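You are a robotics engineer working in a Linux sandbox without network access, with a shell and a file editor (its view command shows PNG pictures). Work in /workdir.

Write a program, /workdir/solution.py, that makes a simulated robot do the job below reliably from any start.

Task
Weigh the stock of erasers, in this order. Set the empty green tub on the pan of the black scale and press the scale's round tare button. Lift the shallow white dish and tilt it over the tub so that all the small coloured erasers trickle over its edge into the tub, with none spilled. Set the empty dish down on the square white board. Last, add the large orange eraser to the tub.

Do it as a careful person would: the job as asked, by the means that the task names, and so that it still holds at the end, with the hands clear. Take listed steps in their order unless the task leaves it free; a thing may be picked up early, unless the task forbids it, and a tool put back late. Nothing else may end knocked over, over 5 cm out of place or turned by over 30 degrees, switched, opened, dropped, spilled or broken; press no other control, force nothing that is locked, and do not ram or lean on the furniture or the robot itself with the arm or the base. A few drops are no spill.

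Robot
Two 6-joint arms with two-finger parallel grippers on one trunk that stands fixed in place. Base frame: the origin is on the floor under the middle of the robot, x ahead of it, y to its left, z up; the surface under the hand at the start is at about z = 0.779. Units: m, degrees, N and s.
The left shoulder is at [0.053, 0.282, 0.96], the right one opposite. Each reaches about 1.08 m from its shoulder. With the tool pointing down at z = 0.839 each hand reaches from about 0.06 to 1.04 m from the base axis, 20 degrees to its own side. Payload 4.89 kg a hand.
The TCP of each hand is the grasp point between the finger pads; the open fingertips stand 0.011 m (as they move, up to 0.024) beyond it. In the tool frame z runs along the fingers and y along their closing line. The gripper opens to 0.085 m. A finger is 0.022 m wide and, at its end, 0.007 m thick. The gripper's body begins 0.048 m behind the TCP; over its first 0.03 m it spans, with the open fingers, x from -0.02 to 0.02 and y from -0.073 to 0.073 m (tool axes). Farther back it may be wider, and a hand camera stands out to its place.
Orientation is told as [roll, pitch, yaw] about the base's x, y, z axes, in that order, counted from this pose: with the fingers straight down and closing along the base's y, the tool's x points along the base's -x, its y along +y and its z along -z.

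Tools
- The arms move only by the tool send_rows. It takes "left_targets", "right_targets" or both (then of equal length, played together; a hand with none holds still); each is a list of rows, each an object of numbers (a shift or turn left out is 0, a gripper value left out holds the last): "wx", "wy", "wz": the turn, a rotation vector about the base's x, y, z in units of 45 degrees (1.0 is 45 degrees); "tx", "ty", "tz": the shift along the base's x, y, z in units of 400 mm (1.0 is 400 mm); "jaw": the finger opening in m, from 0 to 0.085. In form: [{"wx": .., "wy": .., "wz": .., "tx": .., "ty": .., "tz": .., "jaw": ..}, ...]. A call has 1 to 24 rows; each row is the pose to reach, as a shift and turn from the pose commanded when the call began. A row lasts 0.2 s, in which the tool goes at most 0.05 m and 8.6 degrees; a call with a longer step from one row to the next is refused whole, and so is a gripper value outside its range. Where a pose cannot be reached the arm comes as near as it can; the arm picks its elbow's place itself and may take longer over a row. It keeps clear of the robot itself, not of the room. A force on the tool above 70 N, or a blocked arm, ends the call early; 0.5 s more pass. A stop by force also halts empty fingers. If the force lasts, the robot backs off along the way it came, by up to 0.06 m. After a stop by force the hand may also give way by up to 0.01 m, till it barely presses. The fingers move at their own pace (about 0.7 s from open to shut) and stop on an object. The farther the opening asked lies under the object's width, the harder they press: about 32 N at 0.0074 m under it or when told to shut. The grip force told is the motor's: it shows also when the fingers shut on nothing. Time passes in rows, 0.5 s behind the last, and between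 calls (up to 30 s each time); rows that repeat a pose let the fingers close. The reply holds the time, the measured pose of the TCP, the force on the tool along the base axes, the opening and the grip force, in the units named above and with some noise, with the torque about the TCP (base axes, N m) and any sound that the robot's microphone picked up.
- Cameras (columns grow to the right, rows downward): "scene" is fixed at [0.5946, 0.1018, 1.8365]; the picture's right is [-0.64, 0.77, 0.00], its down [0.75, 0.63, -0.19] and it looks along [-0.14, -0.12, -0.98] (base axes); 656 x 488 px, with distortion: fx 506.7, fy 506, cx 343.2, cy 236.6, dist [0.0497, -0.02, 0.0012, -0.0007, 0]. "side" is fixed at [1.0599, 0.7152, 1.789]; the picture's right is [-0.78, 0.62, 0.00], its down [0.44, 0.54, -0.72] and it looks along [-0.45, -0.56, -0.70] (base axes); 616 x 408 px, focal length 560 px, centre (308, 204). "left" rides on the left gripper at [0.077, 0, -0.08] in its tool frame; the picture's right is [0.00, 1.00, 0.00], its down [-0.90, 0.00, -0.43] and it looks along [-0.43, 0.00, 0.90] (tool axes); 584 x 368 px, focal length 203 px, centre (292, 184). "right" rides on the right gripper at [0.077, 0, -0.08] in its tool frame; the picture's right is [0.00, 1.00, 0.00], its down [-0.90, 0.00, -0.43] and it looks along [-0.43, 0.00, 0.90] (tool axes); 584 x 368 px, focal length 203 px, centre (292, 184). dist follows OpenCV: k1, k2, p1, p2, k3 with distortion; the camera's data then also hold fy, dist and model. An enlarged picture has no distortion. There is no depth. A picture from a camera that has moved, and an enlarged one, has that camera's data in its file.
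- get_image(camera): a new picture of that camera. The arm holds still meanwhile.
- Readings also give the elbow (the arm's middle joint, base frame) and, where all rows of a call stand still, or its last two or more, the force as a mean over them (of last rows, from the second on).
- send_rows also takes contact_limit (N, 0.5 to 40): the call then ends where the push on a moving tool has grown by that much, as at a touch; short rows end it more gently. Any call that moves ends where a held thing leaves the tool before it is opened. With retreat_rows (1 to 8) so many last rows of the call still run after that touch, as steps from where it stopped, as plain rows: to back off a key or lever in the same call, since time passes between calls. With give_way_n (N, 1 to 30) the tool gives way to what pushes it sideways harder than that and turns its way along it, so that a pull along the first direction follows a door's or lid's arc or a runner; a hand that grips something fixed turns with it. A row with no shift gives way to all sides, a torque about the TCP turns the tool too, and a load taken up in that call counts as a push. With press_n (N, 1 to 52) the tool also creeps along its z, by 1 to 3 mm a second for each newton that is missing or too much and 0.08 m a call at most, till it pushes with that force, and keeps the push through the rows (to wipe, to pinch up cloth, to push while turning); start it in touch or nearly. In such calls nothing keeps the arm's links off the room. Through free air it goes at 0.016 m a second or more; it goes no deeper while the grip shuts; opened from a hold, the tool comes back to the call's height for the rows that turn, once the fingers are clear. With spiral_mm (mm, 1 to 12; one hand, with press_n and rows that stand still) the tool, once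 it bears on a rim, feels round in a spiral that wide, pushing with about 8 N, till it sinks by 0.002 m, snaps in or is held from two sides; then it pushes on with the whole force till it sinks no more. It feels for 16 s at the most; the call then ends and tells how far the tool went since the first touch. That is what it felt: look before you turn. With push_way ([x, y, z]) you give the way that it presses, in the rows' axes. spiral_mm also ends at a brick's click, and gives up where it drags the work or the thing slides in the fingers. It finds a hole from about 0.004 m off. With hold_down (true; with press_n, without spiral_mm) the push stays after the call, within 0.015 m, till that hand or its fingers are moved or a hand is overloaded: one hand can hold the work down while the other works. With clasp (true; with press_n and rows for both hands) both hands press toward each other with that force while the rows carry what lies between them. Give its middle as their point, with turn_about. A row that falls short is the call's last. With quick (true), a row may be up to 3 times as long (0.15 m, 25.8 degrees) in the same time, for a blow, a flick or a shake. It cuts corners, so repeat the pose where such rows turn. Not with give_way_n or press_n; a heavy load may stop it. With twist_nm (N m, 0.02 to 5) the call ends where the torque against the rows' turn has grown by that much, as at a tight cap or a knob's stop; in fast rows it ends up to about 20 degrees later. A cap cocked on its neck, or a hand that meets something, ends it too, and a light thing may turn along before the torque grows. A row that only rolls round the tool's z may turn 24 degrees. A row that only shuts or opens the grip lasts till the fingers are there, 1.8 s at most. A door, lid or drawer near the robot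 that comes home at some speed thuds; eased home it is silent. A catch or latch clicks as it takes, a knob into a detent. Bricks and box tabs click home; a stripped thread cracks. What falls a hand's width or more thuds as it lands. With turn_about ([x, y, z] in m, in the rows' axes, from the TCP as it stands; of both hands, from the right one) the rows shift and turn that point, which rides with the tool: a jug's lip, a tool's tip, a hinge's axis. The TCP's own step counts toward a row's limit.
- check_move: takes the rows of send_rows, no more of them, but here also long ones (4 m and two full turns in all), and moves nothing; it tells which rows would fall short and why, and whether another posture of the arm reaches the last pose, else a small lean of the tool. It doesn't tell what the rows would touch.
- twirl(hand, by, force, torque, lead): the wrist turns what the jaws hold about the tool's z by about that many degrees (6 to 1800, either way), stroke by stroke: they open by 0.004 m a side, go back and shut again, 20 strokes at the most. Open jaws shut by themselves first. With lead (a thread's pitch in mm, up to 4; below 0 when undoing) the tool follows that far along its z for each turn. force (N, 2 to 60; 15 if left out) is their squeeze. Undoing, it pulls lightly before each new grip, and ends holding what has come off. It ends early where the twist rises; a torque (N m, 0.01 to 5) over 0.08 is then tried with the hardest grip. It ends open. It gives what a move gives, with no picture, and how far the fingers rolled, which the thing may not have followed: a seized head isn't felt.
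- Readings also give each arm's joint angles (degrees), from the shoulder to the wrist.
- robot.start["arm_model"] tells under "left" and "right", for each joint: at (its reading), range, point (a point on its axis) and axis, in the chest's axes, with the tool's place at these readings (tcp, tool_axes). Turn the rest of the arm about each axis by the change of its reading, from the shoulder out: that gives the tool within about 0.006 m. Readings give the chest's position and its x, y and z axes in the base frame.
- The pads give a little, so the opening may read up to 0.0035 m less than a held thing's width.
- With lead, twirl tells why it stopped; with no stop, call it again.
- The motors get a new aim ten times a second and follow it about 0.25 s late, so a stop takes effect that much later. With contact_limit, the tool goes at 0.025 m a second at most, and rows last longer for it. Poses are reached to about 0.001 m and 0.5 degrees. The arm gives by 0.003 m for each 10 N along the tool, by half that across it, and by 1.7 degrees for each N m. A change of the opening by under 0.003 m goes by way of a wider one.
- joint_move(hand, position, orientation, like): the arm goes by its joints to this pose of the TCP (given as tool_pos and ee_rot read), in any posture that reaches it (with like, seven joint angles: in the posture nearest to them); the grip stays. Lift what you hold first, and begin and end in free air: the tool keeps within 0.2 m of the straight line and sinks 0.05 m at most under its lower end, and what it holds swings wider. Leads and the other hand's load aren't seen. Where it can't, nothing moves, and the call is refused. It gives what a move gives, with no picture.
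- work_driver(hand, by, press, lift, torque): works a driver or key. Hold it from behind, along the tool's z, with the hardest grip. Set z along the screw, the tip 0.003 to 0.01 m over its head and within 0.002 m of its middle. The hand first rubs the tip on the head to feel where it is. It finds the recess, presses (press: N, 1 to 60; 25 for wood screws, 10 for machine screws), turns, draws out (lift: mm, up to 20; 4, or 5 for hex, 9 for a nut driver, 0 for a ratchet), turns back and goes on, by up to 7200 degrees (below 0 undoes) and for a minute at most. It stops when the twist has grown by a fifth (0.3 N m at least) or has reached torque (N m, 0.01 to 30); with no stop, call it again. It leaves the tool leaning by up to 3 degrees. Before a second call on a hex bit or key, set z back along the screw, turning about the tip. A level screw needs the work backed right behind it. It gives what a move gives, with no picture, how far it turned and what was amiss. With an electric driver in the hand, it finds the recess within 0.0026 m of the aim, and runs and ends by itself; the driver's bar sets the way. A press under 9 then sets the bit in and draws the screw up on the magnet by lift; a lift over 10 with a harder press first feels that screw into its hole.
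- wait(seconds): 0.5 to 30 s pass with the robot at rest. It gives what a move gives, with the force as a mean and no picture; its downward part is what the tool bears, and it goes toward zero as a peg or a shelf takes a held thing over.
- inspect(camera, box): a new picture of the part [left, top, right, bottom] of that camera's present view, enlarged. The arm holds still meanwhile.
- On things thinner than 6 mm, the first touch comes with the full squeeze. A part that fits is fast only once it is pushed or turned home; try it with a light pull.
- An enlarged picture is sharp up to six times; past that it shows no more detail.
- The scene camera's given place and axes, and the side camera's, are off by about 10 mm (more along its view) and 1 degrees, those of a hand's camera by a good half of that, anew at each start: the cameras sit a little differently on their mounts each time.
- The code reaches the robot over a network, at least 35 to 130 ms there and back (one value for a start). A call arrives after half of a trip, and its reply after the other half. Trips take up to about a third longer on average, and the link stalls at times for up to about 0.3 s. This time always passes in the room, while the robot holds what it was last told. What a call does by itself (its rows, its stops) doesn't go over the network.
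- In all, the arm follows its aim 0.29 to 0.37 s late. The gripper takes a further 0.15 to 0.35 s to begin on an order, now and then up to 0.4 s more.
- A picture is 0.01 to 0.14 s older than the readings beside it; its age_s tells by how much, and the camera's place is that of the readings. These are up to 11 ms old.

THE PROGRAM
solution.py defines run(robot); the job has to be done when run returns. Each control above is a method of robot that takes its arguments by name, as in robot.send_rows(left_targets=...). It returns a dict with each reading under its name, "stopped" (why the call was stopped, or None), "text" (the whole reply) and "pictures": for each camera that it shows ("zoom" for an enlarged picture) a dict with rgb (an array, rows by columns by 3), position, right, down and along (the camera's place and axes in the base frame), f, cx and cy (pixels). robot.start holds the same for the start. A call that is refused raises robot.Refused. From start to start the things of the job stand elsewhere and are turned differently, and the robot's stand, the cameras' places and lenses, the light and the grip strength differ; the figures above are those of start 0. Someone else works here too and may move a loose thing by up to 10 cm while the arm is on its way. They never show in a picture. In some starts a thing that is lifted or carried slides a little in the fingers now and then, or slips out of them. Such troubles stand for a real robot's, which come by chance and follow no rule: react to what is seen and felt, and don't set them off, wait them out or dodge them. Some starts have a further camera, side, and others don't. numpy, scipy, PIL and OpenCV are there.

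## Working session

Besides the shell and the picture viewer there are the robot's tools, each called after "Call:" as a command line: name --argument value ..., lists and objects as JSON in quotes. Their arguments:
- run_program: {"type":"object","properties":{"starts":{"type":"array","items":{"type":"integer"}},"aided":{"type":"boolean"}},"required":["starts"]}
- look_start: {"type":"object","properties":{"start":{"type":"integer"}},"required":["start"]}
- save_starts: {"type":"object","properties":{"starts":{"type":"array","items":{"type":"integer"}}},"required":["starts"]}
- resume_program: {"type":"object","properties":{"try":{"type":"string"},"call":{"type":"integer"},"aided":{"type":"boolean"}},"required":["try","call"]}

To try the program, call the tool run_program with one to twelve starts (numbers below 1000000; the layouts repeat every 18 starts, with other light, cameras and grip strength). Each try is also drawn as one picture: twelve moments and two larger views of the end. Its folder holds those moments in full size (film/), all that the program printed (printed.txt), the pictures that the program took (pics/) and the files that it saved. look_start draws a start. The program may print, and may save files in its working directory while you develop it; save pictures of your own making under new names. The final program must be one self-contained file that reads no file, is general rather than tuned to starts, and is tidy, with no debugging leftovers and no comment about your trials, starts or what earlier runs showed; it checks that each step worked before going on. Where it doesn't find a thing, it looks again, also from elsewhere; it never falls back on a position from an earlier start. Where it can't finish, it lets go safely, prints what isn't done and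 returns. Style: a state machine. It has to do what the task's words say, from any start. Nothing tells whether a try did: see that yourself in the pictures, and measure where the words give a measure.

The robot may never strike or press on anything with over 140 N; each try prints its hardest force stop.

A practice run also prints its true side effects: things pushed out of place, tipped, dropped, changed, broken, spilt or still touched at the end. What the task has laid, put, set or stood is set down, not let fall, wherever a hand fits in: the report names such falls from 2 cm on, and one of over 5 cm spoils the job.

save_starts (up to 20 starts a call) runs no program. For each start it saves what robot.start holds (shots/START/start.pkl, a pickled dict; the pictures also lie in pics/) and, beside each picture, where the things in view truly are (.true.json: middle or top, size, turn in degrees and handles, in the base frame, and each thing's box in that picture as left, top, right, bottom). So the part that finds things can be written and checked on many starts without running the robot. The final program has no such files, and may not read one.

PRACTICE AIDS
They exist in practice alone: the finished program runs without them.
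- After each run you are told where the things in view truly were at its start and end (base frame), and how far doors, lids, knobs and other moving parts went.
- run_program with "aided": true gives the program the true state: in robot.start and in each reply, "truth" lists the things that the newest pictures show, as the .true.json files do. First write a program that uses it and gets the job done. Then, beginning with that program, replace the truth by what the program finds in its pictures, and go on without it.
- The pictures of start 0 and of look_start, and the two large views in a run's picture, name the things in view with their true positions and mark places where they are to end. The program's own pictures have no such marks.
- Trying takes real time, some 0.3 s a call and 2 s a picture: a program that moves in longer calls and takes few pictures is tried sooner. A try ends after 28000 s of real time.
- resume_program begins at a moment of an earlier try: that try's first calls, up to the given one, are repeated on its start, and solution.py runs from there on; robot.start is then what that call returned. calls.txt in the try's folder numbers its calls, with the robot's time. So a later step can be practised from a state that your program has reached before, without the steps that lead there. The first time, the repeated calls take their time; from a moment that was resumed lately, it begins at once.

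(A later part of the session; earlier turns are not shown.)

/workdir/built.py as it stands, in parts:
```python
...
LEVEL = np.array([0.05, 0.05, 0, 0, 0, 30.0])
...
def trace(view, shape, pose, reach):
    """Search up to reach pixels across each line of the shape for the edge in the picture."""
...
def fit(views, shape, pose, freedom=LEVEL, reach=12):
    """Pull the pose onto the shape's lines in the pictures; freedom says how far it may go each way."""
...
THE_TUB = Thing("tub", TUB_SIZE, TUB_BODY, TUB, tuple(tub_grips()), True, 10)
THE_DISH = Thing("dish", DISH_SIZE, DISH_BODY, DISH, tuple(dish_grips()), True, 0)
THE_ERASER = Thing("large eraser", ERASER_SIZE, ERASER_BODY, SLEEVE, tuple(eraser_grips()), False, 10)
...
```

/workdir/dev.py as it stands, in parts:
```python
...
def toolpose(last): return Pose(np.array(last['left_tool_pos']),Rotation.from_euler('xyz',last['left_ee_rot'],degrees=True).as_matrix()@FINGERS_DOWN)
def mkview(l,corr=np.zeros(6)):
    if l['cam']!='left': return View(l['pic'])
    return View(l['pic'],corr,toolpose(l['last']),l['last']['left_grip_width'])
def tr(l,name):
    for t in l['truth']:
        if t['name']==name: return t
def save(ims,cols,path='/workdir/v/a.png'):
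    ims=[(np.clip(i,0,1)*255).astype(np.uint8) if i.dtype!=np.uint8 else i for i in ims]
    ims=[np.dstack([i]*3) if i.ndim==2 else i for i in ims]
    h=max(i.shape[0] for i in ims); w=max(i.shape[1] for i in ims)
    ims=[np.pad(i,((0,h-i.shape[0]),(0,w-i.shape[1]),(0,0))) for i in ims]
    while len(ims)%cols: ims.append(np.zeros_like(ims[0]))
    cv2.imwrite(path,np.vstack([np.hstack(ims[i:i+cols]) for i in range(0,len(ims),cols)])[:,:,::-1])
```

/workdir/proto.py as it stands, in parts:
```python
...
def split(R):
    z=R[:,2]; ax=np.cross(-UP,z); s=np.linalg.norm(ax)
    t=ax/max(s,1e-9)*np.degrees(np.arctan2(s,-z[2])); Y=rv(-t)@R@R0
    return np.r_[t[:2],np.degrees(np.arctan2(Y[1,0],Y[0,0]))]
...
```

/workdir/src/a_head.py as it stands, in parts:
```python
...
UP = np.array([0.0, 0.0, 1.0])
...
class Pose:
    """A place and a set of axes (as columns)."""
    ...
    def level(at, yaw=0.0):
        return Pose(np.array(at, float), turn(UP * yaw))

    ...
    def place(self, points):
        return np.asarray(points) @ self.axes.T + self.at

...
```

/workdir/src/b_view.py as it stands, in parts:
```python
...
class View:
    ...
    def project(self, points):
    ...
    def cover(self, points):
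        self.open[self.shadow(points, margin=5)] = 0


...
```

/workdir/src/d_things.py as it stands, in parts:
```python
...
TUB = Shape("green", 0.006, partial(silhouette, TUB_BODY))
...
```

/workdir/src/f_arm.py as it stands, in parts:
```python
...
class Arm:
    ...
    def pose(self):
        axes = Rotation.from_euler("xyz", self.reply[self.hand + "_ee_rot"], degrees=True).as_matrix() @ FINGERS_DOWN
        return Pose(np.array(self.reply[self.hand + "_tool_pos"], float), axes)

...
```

Call:
run_program --starts '[14,3,5,15,4,16]' --aided true

```text
start 14: the program ran to its end; ended at 194 s after 115 calls; force stops 0; side effects: none; picture: runs/008_start14/film.png
truly, at the start (base frame, m): small parts tub middle [0.653, -0.155, 0.812], turned -33.0 degrees; kitchen scale pan top [0.758, 0.23, 0.778], turned -90.0 degrees; kitchen scale tare button middle [0.654, 0.175, 0.779], slid to -0.0 (shut 0.0, open 0.002); eraser dish middle [0.52, 0.23, 0.77], turned -90.0 degrees; small block eraser middle [0.508, 0.25, 0.768], turned -90.0 degrees; small block eraser middle [0.508, 0.21, 0.768], turned -90.0 degrees; small block eraser middle [0.534, 0.25, 0.768], turned -90.0 degrees; small block eraser middle [0.534, 0.21, 0.768], turned -90.0 degrees; square work board middle [0.711, -0.051, 0.782], turned -89.0 degrees; eraser middle [0.933, 0.166, 0.766], turned 170.0 degrees; shavings bin middle [0.51, 0.453, 0.859], turned -96.0 degrees; electric pencil sharpener middle [0.523, 0.441, 0.84], turned -96.0 degrees; small barrel plug middle [0.514, 0.387, 0.781], turned -6.0 degrees; unsharpened pencil middle [0.669, 0.082, 0.789], turned -176.0 degrees; unsharpened pencil middle [0.671, 0.062, 0.789], turned -177.0 degrees; unsharpened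 pencil middle [0.675, 0.053, 0.789], turned -177.0 degrees
truly, at the end (base frame, m): small parts tub middle [0.76, 0.229, 0.805], turned -97.0 degrees; kitchen scale pan top [0.758, 0.23, 0.778], turned -90.0 degrees; kitchen scale tare button middle [0.654, 0.175, 0.779], slid to -0.0 (shut 0.0, open 0.002); eraser dish middle [0.738, -0.123, 0.795], turned -153.0 degrees; small block eraser middle [0.746, 0.226, 0.786], turned -97.0 degrees; small block eraser middle [0.751, 0.258, 0.786], turned 79.0 degrees; small block eraser middle [0.772, 0.219, 0.791], turned -97.0 degrees; small block eraser middle [0.775, 0.248, 0.786], turned 84.0 degrees; square work board middle [0.711, -0.051, 0.782], turned -89.0 degrees; eraser middle [0.759, 0.228, 0.803], turned 173.0 degrees; sticky note middle [0.7, -0.052, 0.785], turned -84.0 degrees; sharpened pencil middle [0.659, -0.005, 0.789], turned -174.0 degrees; sharpened pencil middle [0.656, 0.016, 0.789], turned -176.0 degrees; unsharpened pencil middle [0.674, 0.036, 0.789], turned -177.0 degrees; unsharpened pencil middle [0.674, 0.044, 0.789], turned -177.0 degrees; unsharpened pencil middle [0.675, 0.053, 0.789], turned -177.0 degrees
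truly, parts that move: kitchen scale tare button slides from 0 (shut) to 2 (open) mm: -0 at the start, -0 to 1.5 on the way, -0 at the end
Done.

start 3: the program ran to its end; ended at 220 s after 128 calls; force stops 0; side effects: none; picture: runs/008_start3/film.png
truly, at the start (base frame, m): small parts tub middle [0.605, -0.194, 0.812], turned 0.0 degrees; kitchen scale pan top [0.658, 0.18, 0.778], turned -90.0 degrees; kitchen scale tare button middle [0.554, 0.125, 0.779], slid to -0.0 (shut 0.0, open 0.002); eraser dish middle [0.42, 0.18, 0.77], turned -90.0 degrees; small block eraser middle [0.408, 0.2, 0.768], turned -90.0 degrees; small block eraser middle [0.408, 0.16, 0.768], turned -90.0 degrees; small block eraser middle [0.434, 0.2, 0.768], turned -90.0 degrees; small block eraser middle [0.434, 0.16, 0.768], turned -90.0 degrees; square work board middle [0.611, -0.101, 0.782], turned -89.0 degrees; eraser middle [0.808, 0.222, 0.766], turned -13.0 degrees; kitchen scale middle [0.64, 0.18, 0.769], turned -90.0 degrees; electric pencil sharpener middle [0.423, 0.391, 0.84], turned -96.0 degrees; unsharpened pencil middle [0.569, 0.032, 0.789], turned -176.0 degrees; unsharpened pencil middle [0.571, 0.012, 0.789], turned -177.0 degrees; unsharpened pencil middle [0.575, 0.003, 0.789], turned -177.0 degrees; small barrel plug middle [0.414, 0.337, 0.781], turned -6.0 degrees
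truly, at the end (base frame, m): small parts tub middle [0.661, 0.179, 0.805], turned 74.0 degrees; kitchen scale pan top [0.658, 0.18, 0.778], turned -90.0 degrees; kitchen scale tare button middle [0.554, 0.125, 0.779], slid to -0.0 (shut 0.0, open 0.002); eraser dish middle [0.638, -0.174, 0.795], turned -160.0 degrees; small block eraser middle [0.647, 0.175, 0.786], turned -108.0 degrees; small block eraser middle [0.659, 0.213, 0.786], turned 74.0 degrees; small block eraser middle [0.672, 0.169, 0.786], turned -108.0 degrees; small block eraser middle [0.679, 0.199, 0.786], turned 75.0 degrees; square work board middle [0.611, -0.101, 0.782], turned -89.0 degrees; eraser middle [0.659, 0.182, 0.797], turned -17.0 degrees; sticky note middle [0.6, -0.102, 0.785], turned -84.0 degrees; sharpened pencil middle [0.559, -0.055, 0.789], turned -174.0 degrees; sharpened pencil middle [0.556, -0.034, 0.789], turned -176.0 degrees; unsharpened pencil middle [0.574, -0.014, 0.789], turned -177.0 degrees; unsharpened pencil middle [0.574, -0.006, 0.789], turned -177.0 degrees; unsharpened pencil middle [0.575, 0.003, 0.789], turned -177.0 degrees
truly, parts that move: kitchen scale tare button slides from 0 (shut) to 2 (open) mm: -0 at the start, -0 to 1.4 on the way, -0 at the end; clamp lever turns from -3 (shut) to 75 (open) degrees: -0.5 at the start, -0.5 to -0.5 on the way, -0.5 at the end
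PLACE_TUB: the fingers are 0.0003 apart, so the tub is not held right
Done.

start 5: the program ran to its end; ended at 247 s after 146 calls; force stops 0; side effects: none; picture: runs/008_start5/film.png
truly, at the start (base frame, m): small parts tub middle [0.662, -0.166, 0.812], turned 6.0 degrees; kitchen scale pan top [0.758, 0.18, 0.778], turned -90.0 degrees; kitchen scale tare button middle [0.654, 0.125, 0.779], slid to -0.0 (shut 0.0, open 0.002); eraser dish middle [0.52, 0.18, 0.77], turned -90.0 degrees; small block eraser middle [0.508, 0.2, 0.768], turned -90.0 degrees; small block eraser middle [0.508, 0.16, 0.768], turned -90.0 degrees; small block eraser middle [0.534, 0.2, 0.768], turned -90.0 degrees; small block eraser middle [0.534, 0.16, 0.768], turned -90.0 degrees; square work board middle [0.711, -0.101, 0.782], turned -89.0 degrees; eraser middle [0.944, 0.14, 0.766], turned 2.0 degrees; shavings bin middle [0.51, 0.403, 0.859], turned -96.0 degrees; electric pencil sharpener middle [0.523, 0.391, 0.84], turned -96.0 degrees; small barrel plug middle [0.514, 0.337, 0.781], turned -6.0 degrees; steel ruler middle [0.503, -0.071, 0.78], turned -90.0 degrees; kitchen scale middle [0.74, 0.18, 0.769], turned -90.0 degrees
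truly, at the end (base frame, m): small parts tub middle [0.757, 0.181, 0.805], turned 79.0 degrees; kitchen scale pan top [0.758, 0.18, 0.778], turned -90.0 degrees; kitchen scale tare button middle [0.654, 0.125, 0.779], slid to -0.0 (shut 0.0, open 0.002); eraser dish middle [0.739, -0.173, 0.795], turned -156.0 degrees; small block eraser middle [0.74, 0.172, 0.786], turned -100.0 degrees; small block eraser middle [0.748, 0.203, 0.786], turned 76.0 degrees; small block eraser middle [0.767, 0.168, 0.791], turned -101.0 degrees; small block eraser middle [0.772, 0.196, 0.786], turned 79.0 degrees; square work board middle [0.711, -0.101, 0.782], turned -89.0 degrees; eraser middle [0.755, 0.179, 0.804], turned -12.0 degrees; sticky note middle [0.7, -0.102, 0.785], turned -84.0 degrees; sharpened pencil middle [0.659, -0.055, 0.789], turned -174.0 degrees; sharpened pencil middle [0.656, -0.034, 0.789], turned -176.0 degrees; unsharpened pencil middle [0.674, -0.014, 0.789], turned -177.0 degrees; unsharpened pencil middle [0.674, -0.006, 0.789], turned -177.0 degrees; unsharpened pencil middle [0.675, 0.003, 0.789], turned -177.0 degrees
truly, parts that move: kitchen scale tare button slides from 0 (shut) to 2 (open) mm: -0 at the start, -0 to 1.4 on the way, -0 at the end
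Done.

start 15: the program ran to its end; ended at 310 s after 200 calls; force stops 0; side effects: none; picture: runs/008_start15/film.png
truly, at the start (base frame, m): small parts tub middle [0.718, -0.25, 0.812], turned -48.0 degrees; kitchen scale pan top [0.758, 0.13, 0.778], turned -90.0 degrees; kitchen scale tare button middle [0.654, 0.075, 0.779], slid to -0.0 (shut 0.0, open 0.002); eraser dish middle [0.52, 0.13, 0.77], turned -90.0 degrees; small block eraser middle [0.508, 0.15, 0.768], turned -90.0 degrees; small block eraser middle [0.508, 0.11, 0.768], turned -90.0 degrees; small block eraser middle [0.534, 0.15, 0.768], turned -90.0 degrees; small block eraser middle [0.534, 0.11, 0.768], turned -90.0 degrees; square work board middle [0.711, -0.151, 0.782], turned -89.0 degrees; eraser middle [0.957, 0.157, 0.766], turned -97.0 degrees; shavings bin middle [0.51, 0.353, 0.859], turned -96.0 degrees; steel ruler middle [0.503, -0.121, 0.78], turned -90.0 degrees; electric pencil sharpener middle [0.523, 0.341, 0.84], turned -96.0 degrees; sharpened pencil middle [0.659, -0.105, 0.789], turned -174.0 degrees
truly, at the end (base frame, m): small parts tub middle [0.758, 0.132, 0.805], turned -105.0 degrees; kitchen scale pan top [0.758, 0.13, 0.778], turned -90.0 degrees; kitchen scale tare button middle [0.654, 0.075, 0.779], slid to -0.0 (shut 0.0, open 0.002); eraser dish middle [0.74, -0.222, 0.795], turned -158.0 degrees; small block eraser middle [0.743, 0.124, 0.786], turned -104.0 degrees; small block eraser middle [0.754, 0.162, 0.786], turned 75.0 degrees; small block eraser middle [0.769, 0.119, 0.791], turned -105.0 degrees; small block eraser middle [0.775, 0.146, 0.786], turned 77.0 degrees; square work board middle [0.711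, -0.151, 0.782], turned -89.0 degrees; eraser middle [0.744, 0.136, 0.797], turned -100.0 degrees; sticky note middle [0.7, -0.152, 0.785], turned -84.0 degrees; sharpened pencil middle [0.659, -0.105, 0.789], turned -174.0 degrees; sharpened pencil middle [0.656, -0.084, 0.789], turned -176.0 degrees; unsharpened pencil middle [0.674, -0.064, 0.789], turned -177.0 degrees; unsharpened pencil middle [0.674, -0.056, 0.789], turned -177.0 degrees; unsharpened pencil middle [0.675, -0.047, 0.789], turned -177.0 degrees
truly, parts that move: kitchen scale tare button slides from 0 (shut) to 2 (open) mm: -0 at the start, -0 to 1.5 on the way, -0 at the end; clamp lever turns from -3 (shut) to 75 (open) degrees: -0.5 at the start, -0.5 to -0.5 on the way, -0.5 at the end
ADD_ERASER: the tub is not under the hand
ADD_ERASER: the tub is not under the hand
Done.

start 4: the program ran to its end; ended at 200 s after 112 calls; force stops 0; side effects: none; picture: runs/008_start4/film.png
truly, at the start (base frame, m): small parts tub middle [0.71, -0.183, 0.812], turned 6.0 degrees; kitchen scale pan top [0.708, 0.18, 0.778], turned -90.0 degrees; kitchen scale tare button middle [0.604, 0.125, 0.779], slid to -0.0 (shut 0.0, open 0.002); eraser dish middle [0.47, 0.18, 0.77], turned -90.0 degrees; small block eraser middle [0.458, 0.2, 0.768], turned -90.0 degrees; small block eraser middle [0.458, 0.16, 0.768], turned -90.0 degrees; small block eraser middle [0.484, 0.2, 0.768], turned -90.0 degrees; small block eraser middle [0.484, 0.16, 0.768], turned -90.0 degrees; square work board middle [0.661, -0.101, 0.782], turned -89.0 degrees; eraser middle [0.86, 0.128, 0.766], turned 6.0 degrees; shavings bin middle [0.46, 0.403, 0.859], turned -96.0 degrees; electric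 pencil sharpener middle [0.473, 0.391, 0.84], turned -96.0 degrees; small barrel plug middle [0.464, 0.337, 0.781], turned -6.0 degrees; thick cable connector middle [0.634, -0.474, 0.788], turned 27.0 degrees; sticky note middle [0.65, -0.102, 0.785], turned -84.0 degrees
truly, at the end (base frame, m): small parts tub middle [0.708, 0.18, 0.805], turned 76.0 degrees; kitchen scale pan top [0.708, 0.18, 0.778], turned -90.0 degrees; kitchen scale tare button middle [0.604, 0.125, 0.779], slid to -0.0 (shut 0.0, open 0.002); eraser dish middle [0.668, -0.113, 0.795], turned -176.0 degrees; small block eraser middle [0.695, 0.18, 0.786], turned -111.0 degrees; small block eraser middle [0.703, 0.212, 0.786], turned 77.0 degrees; small block eraser middle [0.718, 0.169, 0.786], turned -105.0 degrees; small block eraser middle [0.728, 0.205, 0.786], turned 76.0 degrees; square work board middle [0.661, -0.101, 0.782], turned -89.0 degrees; eraser middle [0.692, 0.183, 0.797], turned 72.0 degrees; sticky note middle [0.65, -0.102, 0.785], turned -84.0 degrees; sharpened pencil middle [0.609, -0.055, 0.789], turned -174.0 degrees; sharpened pencil middle [0.606, -0.034, 0.789], turned -176.0 degrees; unsharpened pencil middle [0.624, -0.014, 0.789], turned -177.0 degrees; unsharpened pencil middle [0.624, -0.006, 0.789], turned -177.0 degrees; unsharpened pencil middle [0.625, 0.003, 0.789], turned -177.0 degrees
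truly, parts that move: kitchen scale tare button slides from 0 (shut) to 2 (open) mm: -0 at the start, -0 to 1.5 on the way, -0 at the end
Done.

start 16: the program ran to its end; ended at 496 s after 269 calls; force stops 0; side effects: none; picture: runs/008_start16/film.png
truly, at the start (base frame, m): small parts tub middle [0.631, -0.219, 0.812], turned -160.0 degrees; kitchen scale pan top [0.658, 0.13, 0.778], turned -90.0 degrees; kitchen scale tare button middle [0.554, 0.075, 0.779], slid to -0.0 (shut 0.0, open 0.002); eraser dish middle [0.42, 0.13, 0.77], turned -90.0 degrees; small block eraser middle [0.408, 0.15, 0.768], turned -90.0 degrees; small block eraser middle [0.408, 0.11, 0.768], turned -90.0 degrees; small block eraser middle [0.434, 0.15, 0.768], turned -90.0 degrees; small block eraser middle [0.434, 0.11, 0.768], turned -90.0 degrees; square work board middle [0.611, -0.151, 0.782], turned -89.0 degrees; eraser middle [0.878, 0.132, 0.766], turned 69.0 degrees; electric pencil sharpener middle [0.423, 0.341, 0.84], turned -96.0 degrees; small barrel plug middle [0.414, 0.287, 0.781], turned -6.0 degrees; kitchen scale middle [0.64, 0.13, 0.769], turned -90.0 degrees; unsharpened pencil middle [0.568, -0.018, 0.789], turned -176.0 degrees; unsharpened pencil middle [0.571, -0.038, 0.789], turned -177.0 degrees; sticky note middle [0.6, -0.152, 0.785], turned -84.0 degrees
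truly, at the end (base frame, m): small parts tub middle [0.658, 0.132, 0.805], turned -107.0 degrees; kitchen scale pan top [0.658, 0.13, 0.778], turned -90.0 degrees; kitchen scale tare button middle [0.554, 0.075, 0.779], slid to -0.0 (shut 0.0, open 0.002); eraser dish middle [0.421, 0.131, 0.77], turned -90.0 degrees; small block eraser middle [0.409, 0.163, 0.768], turned -90.0 degrees; small block eraser middle [0.409, 0.133, 0.768], turned -90.0 degrees; small block eraser middle [0.435, 0.163, 0.768], turned -90.0 degrees; small block eraser middle [0.435, 0.133, 0.768], turned -90.0 degrees; square work board middle [0.611, -0.151, 0.782], turned -89.0 degrees; eraser middle [0.878, 0.132, 0.766], turned 69.0 degrees; kitchen scale middle [0.64, 0.13, 0.769], turned -90.0 degrees; sharpened pencil middle [0.836, 0.006, 0.82], turned -171.0 degrees; unsharpened pencil middle [0.568, -0.018, 0.789], turned -176.0 degrees; unsharpened pencil middle [0.571, -0.038, 0.789], turned -177.0 degrees; unsharpened pencil middle [0.575, -0.047, 0.789], turned -177.0 degrees; sharpened pencil middle [0.837, -0.061, 0.82], turned -171.0 degrees
truly, parts that move: kitchen scale tare button slides from 0 (shut) to 2 (open) mm: -0 at the start, -0 to 1.5 on the way, -0 at the end
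Not done: pour the small erasers into the tub; set the dish on the board; add the large eraser
```

```bash
cd /workdir && cat > lg.sh <<'E'
#!/bin/bash
# compact log: lg.sh RUN [from] [to]
sed -n "${2:-1},${3:-9999}p" runs/$1/log.txt | sed -e 's/stopped in row \([0-9]*\) (left hand): the force on the tool changed by as muc/touch/' -e "s/['(),]//g" -e 's/ts tub/T/; s/r dish/D/; s/ eraser \[/ E [/' -e 's/  */ /g' | cut -c1-170
E
chmod +x lg.sh; grep -n "== take_dish" runs/008_start16/log.txt | head -3; ./lg.sh 008_start16 36 85; echo; grep -n "== add_eraser" runs/008_start15/log.txt
```

```text
36:  89.8 == take_dish
60: 142.7 == take_dish
83: 192.7 == take_dish
 89.8 == take_dish
 93.7 pic 15 T [0.658 0.132 0.805] y-107.0 t0; D [0.42 0.13 0.77] y-90.0 t0; E [0.878 0.132 0.766] y69.0 t0;
 93.7 choose_grip dish 0 [55.0 -0.0 -90.0]
 98.9 pic 16 T [0.658 0.132 0.805] y-107.0 t0; D [0.42 0.13 0.77] y-90.0 t0; E [0.878 0.132 0.766] y69.0 t0;
 98.9 spot dish [0.4198 0.1301 0.7773] y90 t0
 108.2 pic 17 T [0.658 0.132 0.805] y-107.0 t0; D [0.42 0.131 0.789] y-90.0 t0; E [0.878 0.132 0.766] y69.0 t0;
 108.2 gauge [0.4199 0.1306 0.797] y90 t1 slide [-0.0 -0.0 -0.0] [-0.0 1.0 0.0] 0.0746
 108.2 == pour
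 108.2 pic 18 T [0.658 0.132 0.805] y-107.0 t0; D [0.42 0.131 0.789] y-90.0 t0; E [0.878 0.132 0.766] y69.0 t0;
 108.2 erasers_in_dish [blue green orange pink]
 115.8 pic 19 T [0.658 0.132 0.805] y-107.0 t0; D [0.633 0.056 0.85] y-107.0 t1; E [0.878 0.132 0.766] y69.0 t0;
 115.8 gauge [0.6323 0.0553 0.8598] y73 t1 slide [1.0 -0.0 -1.0] [-0.0 -0.0 0.0] 0.0746
 115.8 follow_tub True [0.6594 0.134 0.8303] y73 t0
 119.0 pic 20 T [0.658 0.132 0.805] y-107.0 t0; D [0.639 0.063 0.879] y-107.0 t40; E [0.878 0.132 0.766] y69.0 t0;
 119.0 gauge [0.6405 0.0679 0.8864] y73 t40 slide [0.0 -0.0 -1.0] [-0.0 -1.0 -0.0] 0.0746
 119.0 follow_tub False [0.6594 0.134 0.8303] y73 t0
 122.9 == return_dish
 127.5 pic 21 T [0.658 0.132 0.805] y-107.0 t0; D [0.42 0.132 0.789] y-90.0 t0; E [0.878 0.132 0.766] y69.0 t0;
 127.5 gauge [0.4203 0.1314 0.7977] y90 t2 slide [-0.0 0.0 -0.0] [-0.0 1.0 -0.0] 0.0746
 129.3 stop touchh [] [0.4202 0.1055 0.7789] [0.5 0.2 -0.7]
 135.5 pic 22 T [0.658 0.132 0.805] y-107.0 t0; D [0.42 0.13 0.77] y-90.0 t0; E [0.878 0.132 0.766] y69.0 t0;
 135.5 spot dish [0.4199 0.1302 0.7773] y90 t0
 142.7 pic 23 T [0.658 0.132 0.805] y-107.0 t0; D [0.42 0.13 0.77] y-90.0 t0; E [0.878 0.132 0.766] y69.0 t0;
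 142.7 spot tub [0.6566 0.1316 0.8303] y73 t0
 142.7 == take_dish
 142.7 choose_grip dish 0 [55.0 -0.0 -90.0]
 148.2 pic 24 T [0.658 0.132 0.805] y-107.0 t0; D [0.42 0.13 0.77] y-90.0 t0; E [0.878 0.132 0.766] y69.0 t0;
 148.2 spot dish [0.42 0.13 0.7773] y90 t0
 157.9 pic 25 T [0.658 0.132 0.805] y-107.0 t0; D [0.421 0.132 0.79] y-90.0 t0; E [0.878 0.132 0.766] y69.0 t0;
 157.9 gauge [0.4206 0.1308 0.798] y90 t2 slide [0.0 -0.0 1.0] [0.0 2.0 0.0] 0.0748
 157.9 == pour
 157.9 pic 26 T [0.658 0.132 0.805] y-107.0 t0; D [0.421 0.132 0.79] y-90.0 t0; E [0.878 0.132 0.766] y69.0 t0;
 157.9 erasers_in_dish [blue green orange pink]
 165.3 pic 27 T [0.658 0.132 0.805] y-107.0 t0; D [0.633 0.056 0.85] y-107.0 t1; E [0.878 0.132 0.766] y69.0 t0;
 165.3 gauge [0.633 0.056 0.8602] y72 t2 slide [2.0 0.0 0.0] [-0.0 -0.0 0.0] 0.0748
 165.3 follow_tub True [0.6595 0.1346 0.8303] y73 t0
 168.5 pic 28 T [0.658 0.132 0.805] y-107.0 t0; D [0.637 0.064 0.877] y-107.0 t40; E [0.878 0.132 0.766] y69.0 t0;
 168.5 gauge [0.638 0.0687 0.8845] y73 t40 slide [1.0 -0.0 0.0] [-0.0 -0.0 0.0] 0.0748
 168.5 follow_tub True [0.6631 0.1491 0.8303] y72 t0
 172.9 == return_dish
 177.1 pic 29 T [0.658 0.132 0.805] y-107.0 t0; D [0.42 0.131 0.789] y-90.0 t0; E [0.878 0.132 0.766] y69.0 t0;
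 177.1 gauge [0.4199 0.1299 0.7977] y90 t2 slide [-0.0 -0.0 0.0] [-0.0 2.0 0.0] 0.0748
 178.9 stop touchh [] [0.4205 0.1046 0.7786] [-1.1 0.5 -1.2]
 185.4 pic 30 T [0.658 0.132 0.805] y-107.0 t0; D [0.421 0.13 0.77] y-90.0 t0; E [0.878 0.132 0.766] y69.0 t0;
 185.4 spot dish [0.4205 0.1301 0.7773] y90 t0
 192.7 pic 31 T [0.658 0.132 0.805] y-107.0 t0; D [0.421 0.13 0.77] y-90.0 t0; E [0.878 0.132 0.766] y69.0 t0;
 192.7 spot tub [0.6569 0.132 0.8303] y73 t0
 192.7 == take_dish
 192.7 choose_grip dish 0 [55.0 -0.0 -90.0]
 198.3 pic 32 T [0.658 0.132 0.805] y-107.0 t0; D [0.421 0.13 0.77] y-90.0 t0; E [0.878 0.132 0.766] y69.0 t0;

75: 150.7 == add_eraser
120: 204.0 == add_eraser
165: 258.4 == add_eraser
```

```bash
cd /workdir && ./lg.sh 008_start15 75 112 | grep -v " pic "; python - <<'E'
from dev import *
def show(run,i,held=None):
    L=pickle.load(open(f'runs/{run}/log.pkl','rb')); l=L[i]; v=mkview(l,l['mount'])
    t=tr(l,'small parts tub'); p=Pose.level(np.array(t['centre'])+UP*0.0275,t['yaw'])
    th={'dish':THE_DISH,'large eraser':THE_ERASER}[l['held']]
    hp=toolpose(l['last'])@Pose(*l['in_hand']); v.cover(hp.place(th.body))
    im=(v.rgb*255).astype(np.uint8).copy(); im[v.open==0]//=2
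    m=fit([v],TUB,p,LEVEL,10); print(run,i,m.seen,m.agree,m.pose.at-p.at,m.pose.yaw-p.yaw)
    rows=trace(v,TUB,p,3)
    for r,q in zip(rows,v.project(p.place(rows[:,:3]))): cv2.circle(im,tuple(int(x) for x in q),1,(255,0,0) if r[8] and r[9] else (0,0,255),-1)
    return im
L=pickle.load(open('runs/008_start15/log.pkl','rb'))
idx=[i for i,l in enumerate(L) if l['held']=='large eraser']; print(idx)
save([show('008_start16',i) for i in (19,20,28)]+[show('008_start15',i) for i in idx[1:4]],2)
E
```

```text
 150.7 == add_eraser
 153.5 spot large E [0.9566 0.157 0.7748] y-97 t0
 153.5 check left hand would fall short: row 3 4 5 row 3: joint 3 at its end 1 is at the shoulder; short by 0.011 m and 31.0 degrees; no clear posture reaches the last 
 153.5 check left hand would fall short: row 3 4 5 row 3: joint 3 at its end 1 is at the shoulder; short by 0.012 m and 42.0 degrees; no clear posture reaches the last 
 153.5 check left hand would fall short: row 3 4 5 row 3: joint 3 at its end 1 is at the shoulder; short by 0.012 m and 48.0 degrees; no clear posture reaches the last 
 153.5 check left hand would fall short: row 3 4 5 row 3: joint 3 at its end 1 is at the shoulder; short by 0.011 m and 43.0 degrees; no clear posture reaches the last 
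 153.5 check left hand would fall short: row 3 4 row 3: joint 3 at its end 1 is at the shoulder; short by 0.008 m and 24.0 degrees; another posture of the arm reaches th
 153.5 check left hand would fall short: row 2 3 4 5 row 2: joint 3 at its end 1 is at the shoulder; short by 0.003 m and 3.0 degrees; no clear posture reaches the las
 153.5 choose_grip large eraser 3 [-2.0 -20.0 -7.0]
 157.0 spot large E [0.9542 0.1574 0.7748] y-98 t0
 168.4 gauge [0.958 0.1567 0.792] y-98 t1 slide [-2.0 1.0 5.0] [0.0 -1.0 -0.0] 0.0617
 174.3 gauge [0.7573 0.1321 0.8722] y-104 t1 slide [-3.0 1.0 6.0] [0.0 0.0 -0.0] 0.0617
 174.3 follow_tub False [0.757 0.1314 0.8358] y76 t0
 180.0 gauge [0.9553 0.1567 0.7951] y-98 t2 slide [-4.0 1.0 7.0] [0.0 -2.0 -0.0] 0.0617
 181.7 stop touch [] [0.9447 0.1581 0.7871] [0.0 0.3 0.6]
 189.2 free_hand "Setbackthe tub is not under the hand"
 189.2 == check_tub
 193.7 spot tub [0.7572 0.1312 0.8358] y76 t0
 195.6 spot tub [0.7573 0.1313 0.8358] y76 t0
 195.6 area 2 515
 195.6 area 33 536
 195.6 area 110 1465
 195.6 area 205 453
 195.6 area 28 539
 199.0 spot tub [0.7579 0.1323 0.8358] y76 t0
 199.0 area 2 503
 199.0 area 33 533
 199.0 area 110 1572
 199.0 area 205 461
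 199.0 area 28 533
[29, 30, 31, 39, 40, 48, 49]
008_start16 19 0.39 1.0 [-0.0003 -0.0008  0.    ] -0.2956202234362735
008_start16 20 0.43 1.0 [-0.0003 -0.0004  0.    ] -1.0446802946589173
008_start16 28 0.42 1.0 [-0.0004 -0.0008  0.    ] -0.3751301586455895
008_start15 30 0.7 1.0 [0.0004 0.0001 0.    ] 0.15583220613729054
008_start15 31 0.0 0.0 [0. 0. 0.] 0.0
008_start15 39 0.0 0.0 [0. 0. 0.] 0.0
```

View /workdir/v/a.png

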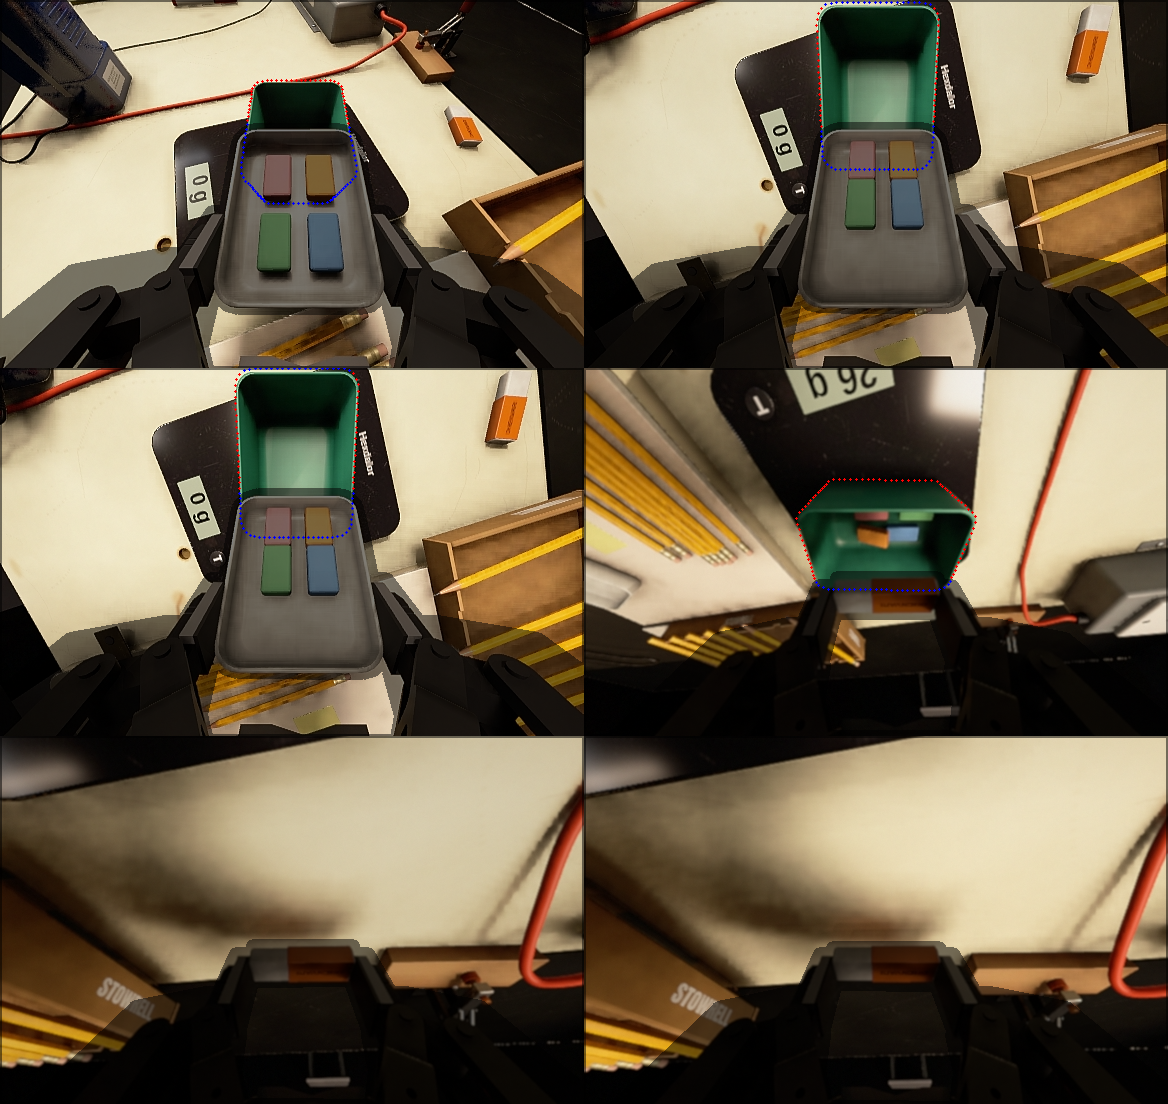

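```bash
cd /workdir && for r in runs/008_*; do echo $r; grep -h "click" $r/log.txt | sed 's/.*muc//' ; grep -h "^ *[0-9.]* scale " $r/log.txt | cut -c1-120; grep -h "mount" $r/log.txt; done; grep -h "area" runs/008_*/log.txt | awk '{printf "%s:%s ", $3,$4; if($3==28) print ""}'; cat runs/008_start14/calls.txt | head -5
```

```text
runs/008_start14
 ['heard: click'] [0.6545, 0.1751, 0.8027] [-1.4, -0.2, 2.7]
 194.3 scale [0.7405, 0.2291, 0.7792] y-0 t0 board [0.7113, -0.0503, 0.7865] y1 t0 visits {'CHECK_TUB': 2}
  25.1    mount [-0.001, -0.0068, 0.0051, 0.7902, 0.0913, -0.3893] 52
runs/008_start15
 ['heard: click'] [0.6536, 0.0743, 0.8027] [0.5, 0.3, 1.4]
 310.4 scale [0.7392, 0.1291, 0.7808] y-0 t0 board [0.7112, -0.1498, 0.7857] y1 t0 visits {'CHECK_TUB': 4, 'ADD_ERASER':
  26.5    mount [-0.0052, -0.0022, -0.0018, -0.0194, -0.2384, 0.1223] 62
runs/008_start16
h ['heard: click'] [0.5545, 0.0754, 0.8028] [1.2, -0.6, 1.9]
 495.5 scale [0.641, 0.1307, 0.7753] y-0 t0 board [0.6112, -0.151, 0.7841] y1 t0 visits {'TAKE_DISH': 8, 'POUR': 8, 'RET
  26.5    mount [-0.0023, 0.0049, 0.0078, 0.054, -0.2942, 0.0931] 78
runs/008_start3
 ['heard: click'] [0.5536, 0.1241, 0.8031] [0.4, 0.5, 2.0]
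 220.3 scale [0.6406, 0.1795, 0.7774] y-0 t0 board [0.6112, -0.1009, 0.7852] y1 t0 visits {'PLACE_TUB': 2, 'CHECK_TUB': 
  25.4    mount [0.0061, 0.0036, -0.0054, 0.0149, 0.2915, 0.3062] 68
runs/008_start4
 ['heard: click'] [0.6045, 0.1244, 0.8029] [0.2, 0.3, 3.3]
 199.7 scale [0.6906, 0.1793, 0.7784] y-0 t0 board [0.6618, -0.1004, 0.7856] y1 t0 visits {'CHECK_TUB': 2}
  26.3    mount [0.0044, -0.0047, -0.0017, -0.2793, 0.4657, 0.3701] 54
runs/008_start5
 ['heard: click'] [0.6535, 0.1232, 0.8028] [-0.5, -0.8, 1.4]
 246.9 scale [0.74, 0.1784, 0.7788] y-0 t0 board [0.7114, -0.1012, 0.7866] y1 t0 visits {'TAKE_DISH': 2, 'POUR': 2, 'CHE
  25.9    mount [-0.0043, -0.0002, -0.0048, -0.0153, 0.1503, 0.4068] 57
2:525 33:524 110:812 205:480 28:539 
2:47 33:895 110:803 205:388 28:1242 
2:497 33:535 110:1768 205:456 28:535 
2:515 33:536 110:1465 205:453 28:539 
2:503 33:533 110:1572 205:461 28:533 
2:495 33:519 110:1364 205:430 28:536 
2:507 33:541 110:1701 205:455 28:542 
2:506 33:529 110:1679 205:459 28:529 
2:492 33:515 110:1395 205:434 28:538 
2:7 33:808 110:864 205:455 28:1557 
2:532 33:567 110:512 205:537 28:567 
2:205 33:578 110:365 205:446 28:1223 
2:524 33:569 110:784 205:552 28:573 
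2:0 33:961 110:508 205:534 28:1582 
2:511 33:549 110:1543 205:479 28:564 
2:219 33:800 110:1143 205:377 28:1297 
1 3.7 s send_rows
2 6.2 s send_rows
3 6.2 s get_image
4 9.5 s send_rows
5 9.6 s get_image
```

```bash
cd /workdir && ./lg.sh 008_start3 14 45 | cut -c1-130; echo; ./lg.sh 008_start5 14 70 | grep -v "area" | cut -c1-130
```

```text
 25.4 == place_tub
 25.4 choose_grip tub 0 [-25.0 5.0 -89.0]
 36.6 pic 7 T [0.605 -0.194 0.812] y0.0 t0; D [0.42 0.18 0.77] y-90.0 t0; E [0.808 0.222 0.766] y-13.0 t0;
 36.6 spot tub [0.6047 -0.1944 0.8402] y-0 t0
 49.4 free_hand "Droppedthe fingers are 0.0003 apart so the tub is not held right"
 49.4 == place_tub
 49.4 choose_grip tub 0 [-25.0 5.0 -89.0]
 50.9 pic 8 T [0.674 -0.192 0.812] y1.0 t0; D [0.42 0.18 0.77] y-90.0 t0; E [0.808 0.222 0.766] y-13.0 t0;
 50.9 spot tub [0.6747 -0.1919 0.8402] y0 t0
 50.9 choose_grip tub 14 [5.0 -25.0 -1.0]
 57.3 pic 9 T [0.674 -0.192 0.812] y1.0 t0; D [0.42 0.18 0.77] y-90.0 t0; E [0.808 0.222 0.766] y-13.0 t0;
 57.3 spot tub None
 62.1 pic 10 T [0.674 -0.192 0.812] y1.0 t0; D [0.42 0.18 0.77] y-90.0 t0; E [0.808 0.222 0.766] y-13.0 t0;
 62.1 spot tub [0.6743 -0.1914 0.8402] y-0 t0
 73.9 pic 11 T [0.675 -0.19 0.833] y0.0 t1; D [0.42 0.18 0.77] y-90.0 t0; E [0.808 0.222 0.766] y-13.0 t0;
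 73.9 gauge [0.6756 -0.1897 0.8592] y2 t1 slide [0.0 -1.0 1.0] [-0.0 1.0 -2.0] 0.0026
 81.4 pic 12 T [0.658 0.179 0.829] y73.0 t1; D [0.42 0.18 0.77] y-90.0 t0; E [0.808 0.222 0.766] y-13.0 t0;
 81.4 gauge [0.6568 0.1791 0.8546] y75 t0 slide [1.0 0.0 1.0] [0.0 1.0 -1.0] 0.0026
 83.0 stop touchh [] [0.699 0.1681 0.8264] [-0.4 -0.2 0.1]
 89.0 pic 13 T [0.66 0.178 0.805] y74.0 t0; D [0.42 0.18 0.77] y-90.0 t0; E [0.808 0.222 0.766] y-13.0 t0;
 89.0 spot tub [0.6599 0.1774 0.8324] y74 t0
 89.0 == tare
 95.1 pic 14 T [0.66 0.178 0.805] y74.0 t0; D [0.42 0.18 0.77] y-90.0 t0; E [0.808 0.222 0.766] y-13.0 t0;
 95.1 follow_tub True [0.6622 0.1809 0.8324] y74 t0
 101.1 stop touch [heard: click] [0.5536 0.1241 0.8031] [0.4 0.5 2.0]
 105.6 pic 15 T [0.66 0.178 0.805] y74.0 t0; D [0.42 0.18 0.77] y-90.0 t0; E [0.808 0.222 0.766] y-13.0 t0;
 105.6 follow_tub True [0.6617 0.1808 0.8324] y74 t0
 105.6 display 0.028000000000000025
 105.6 == take_dish
 110.7 pic 16 T [0.66 0.178 0.805] y74.0 t0; D [0.42 0.18 0.77] y-90.0 t0; E [0.808 0.222 0.766] y-13.0 t0;
 110.7 choose_grip dish 0 [55.0 -0.0 -90.0]
 115.7 pic 17 T [0.66 0.178 0.805] y74.0 t0; D [0.42 0.18 0.77] y-90.0 t0; E [0.808 0.222 0.766] y-13.0 t0;

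 25.9 == place_tub
 25.9 choose_grip tub 0 [-25.0 2.0 -82.0]
 36.8 pic 7 T [0.662 -0.166 0.812] y6.0 t0; D [0.52 0.18 0.77] y-90.0 t0; E [0.944 0.14 0.766] y2.0 t0;
 36.8 spot tub [0.6619 -0.1661 0.8416] y6 t0
 47.0 pic 8 T [0.663 -0.166 0.832] y6.0 t1; D [0.52 0.18 0.77] y-90.0 t0; E [0.944 0.14 0.766] y2.0 t0;
 47.0 gauge [0.6625 -0.1682 0.8595] y4 t1 slide [-1.0 -0.0 3.0] [0.0 0.0 2.0] 0.0028
 54.3 pic 9 T [0.756 0.18 0.828] y80.0 t1; D [0.52 0.18 0.77] y-90.0 t0; E [0.944 0.14 0.766] y2.0 t0;
 54.3 gauge [0.7571 0.1775 0.8544] y79 t0 slide [-1.0 -1.0 4.0] [0.0 0.0 1.0] 0.0028
 55.9 stop touch [] [0.7662 0.2349 0.8283] [-0.3 -0.3 0.2]
 62.6 pic 10 T [0.756 0.18 0.805] y79.0 t0; D [0.52 0.18 0.77] y-90.0 t0; E [0.944 0.14 0.766] y2.0 t0;
 62.6 spot tub [0.7559 0.1808 0.8338] y79 t0
 62.6 == tare
 67.4 pic 11 T [0.756 0.18 0.805] y79.0 t0; D [0.52 0.18 0.77] y-90.0 t0; E [0.944 0.14 0.766] y2.0 t0;
 67.4 follow_tub True [0.7569 0.1806 0.8338] y80 t0
 73.3 stop touch [heard: click] [0.6535 0.1232 0.8028] [-0.5 -0.8 1.4]
 78.0 pic 12 T [0.756 0.18 0.805] y79.0 t0; D [0.52 0.18 0.77] y-90.0 t0; E [0.944 0.14 0.766] y2.0 t0;
 78.0 follow_tub True [0.7571 0.1816 0.8338] y79 t0
 78.0 display 0.028500000000000025
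 78.0 == take_dish
 82.8 pic 13 T [0.756 0.18 0.805] y79.0 t0; D [0.52 0.18 0.77] y-90.0 t0; E [0.944 0.14 0.766] y2.0 t0;
 82.8 choose_grip dish 0 [55.0 0.0 -90.0]
 87.8 pic 14 T [0.756 0.18 0.805] y79.0 t0; D [0.52 0.18 0.77] y-90.0 t0; E [0.944 0.14 0.766] y2.0 t0;
 87.8 spot dish [0.5202 0.179 0.7808] y90 t0
 96.8 pic 15 T [0.756 0.18 0.805] y79.0 t0; D [0.52 0.18 0.792] y-90.0 t0; E [0.944 0.14 0.766] y2.0 t0;
 96.8 gauge [0.52 0.1798 0.8003] y90 t1 slide [-2.0 0.0 2.0] [-0.0 1.0 -0.0] 0.0753
 96.8 == pour
 96.8 pic 16 T [0.756 0.18 0.805] y79.0 t0; D [0.52 0.18 0.792] y-90.0 t0; E [0.944 0.14 0.766] y2.0 t0;
 96.8 erasers_in_dish [blue green orange pink]
 104.1 pic 17 T [0.756 0.18 0.805] y79.0 t0; D [0.743 0.103 0.853] y-101.0 t3; E [0.944 0.14 0.766] y2.0 t0;
 104.1 gauge [0.743 0.103 0.8642] y80 t4 slide [0.0 0.0 1.0] [-0.0 -4.0 -0.0] 0.0753
 104.1 follow_tub True [0.7565 0.1776 0.8338] y79 t0
 107.1 pic 18 T [0.756 0.18 0.805] y79.0 t0; D [0.743 0.104 0.879] y-101.0 t38; E [0.944 0.14 0.766] y2.0 t0;
 107.1 gauge [0.7444 0.1108 0.8884] y79 t40 slide [0.0 0.0 1.0] [-0.0 -4.0 -0.0] 0.0753
 107.1 follow_tub True [0.757 0.1791 0.8338] y79 t0
 109.9 pic 19 T [0.756 0.18 0.805] y79.0 t0; D [0.746 0.124 0.892] y-102.0 t70; E [0.944 0.14 0.766] y2.0 t0;
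 109.9 gauge [0.748 0.1326 0.8944] y78 t71 slide [-1.0 0.0 3.0] [-0.0 -3.0 -0.0] 0.0753
 109.9 follow_tub False [0.757 0.1791 0.8338] y79 t0
 114.5 == return_dish
 118.8 pic 20 T [0.756 0.18 0.805] y79.0 t0; D [0.519 0.179 0.793] y-90.0 t2; E [0.944 0.14 0.766] y2.0 t0;
 118.8 gauge [0.5196 0.1794 0.8018] y90 t1 slide [-2.0 0.0 3.0] [-0.0 -4.0 -0.0] 0.0747
 120.4 stop touchh [] [0.52 0.1519 0.7829] [-0.1 0.0 0.0]
 126.2 pic 21 T [0.756 0.18 0.805] y79.0 t0; D [0.52 0.177 0.77] y-90.0 t0; E [0.944 0.14 0.766] y2.0 t0;
 126.2 spot dish [0.5202 0.1767 0.7808] y90 t0
 133.3 pic 22 T [0.756 0.18 0.805] y79.0 t0; D [0.52 0.177 0.77] y-90.0 t0; E [0.944 0.14 0.766] y2.0 t0;
 133.3 spot tub [0.7545 0.1789 0.8338] y79 t0
 133.3 == take_dish
 133.3 choose_grip dish 0 [55.0 0.0 -90.0]
 138.8 pic 23 T [0.756 0.18 0.805] y79.0 t0; D [0.52 0.177 0.77] y-90.0 t0; E [0.944 0.14 0.766] y2.0 t0;
 138.8 spot dish [0.5202 0.1768 0.7808] y90 t0
 147.7 pic 24 T [0.756 0.18 0.805] y79.0 t0; D [0.519 0.178 0.79] y-90.0 t0; E [0.944 0.14 0.766] y2.0 t0;
 147.7 gauge [0.5196 0.1777 0.799] y90 t1 slide [-1.0 1.0 3.0] [-0.0 1.0 0.0] 0.0753
 147.7 == pour
 147.7 pic 25 T [0.756 0.18 0.805] y79.0 t0; D [0.519 0.178 0.79] y-90.0 t0; E [0.944 0.14 0.766] y2.0 t0;
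 147.7 erasers_in_dish [blue green orange pink]
 155.0 pic 26 T [0.756 0.18 0.805] y79.0 t0; D [0.739 0.1 0.853] y-101.0 t1; E [0.944 0.14 0.766] y2.0 t0;
 155.0 gauge [0.7392 0.1003 0.8649] y79 t3 slide [1.0 0.0 1.0] [-0.0 -2.0 0.0] 0.0753
 155.0 follow_tub True [0.7566 0.1778 0.8338] y80 t0
```

```bash
cd /workdir && cat > t_show.py <<'E'
from dev import *
TH={'dish':THE_DISH,'large eraser':THE_ERASER,'tub':THE_TUB}
TN={'tub':('small parts tub',0.0275),'dish':('eraser dish',0.01),'large eraser':('eraser',0.006)}
_c={}
def load(run,i):
    if run not in _c: _c[run]=pickle.load(open(f'runs/{run}/log.pkl','rb'))
    l=_c[run][i]; v=mkview(l,l['mount'])
    if l['held']: v.cover((toolpose(l['last'])@Pose(*l['in_hand'])).place(TH[l['held']].body))
    return l,v
def truth(l,name):
    t=tr(l,TN[name][0]); return t and Pose.level(np.array(t['centre'])+UP*TN[name][1],t['yaw'])
def show(run,i,name='tub'):
    l,v=load(run,i); p=truth(l,name); sh=TH[name].shape
    im=(v.rgb*255).astype(np.uint8).copy(); im[v.open==0]//=2
    m=fit([v],sh,p,LEVEL,10); print(run,i,m.seen,m.agree,m.pose.at-p.at,m.pose.yaw-p.yaw)
    rows=trace(v,sh,p,3)
    for r,q in zip(rows,v.project(p.place(rows[:,:3]))): cv2.circle(im,tuple(int(x) for x in q),1,(255,0,0) if r[8] and r[9] else (0,0,255),-1)
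    return im
if __name__=='__main__':
    a=sys.argv[1:]; name=a[0]
    save([show(x.split(':')[0],int(x.split(':')[1]),name) for x in a[1:]],2)
E
python t_show.py tub 008_start3:9 008_start5:19 008_start5:18 008_start3:14
```

```text
008_start3 9 0.97 0.845360824742268 [ 0.0003 -0.0005  0.    ] -0.26028296723189404
008_start5 19 0.45 0.5111111111111111 [-0.0003  0.0013  0.    ] -0.23379983899604895
008_start5 18 0.64 0.84375 [ 0.0016 -0.0001  0.    ] 0.4921879405648326
008_start3 14 0.25 1.0 [0.0021 0.0029 0.    ] -0.03572643381725982
```

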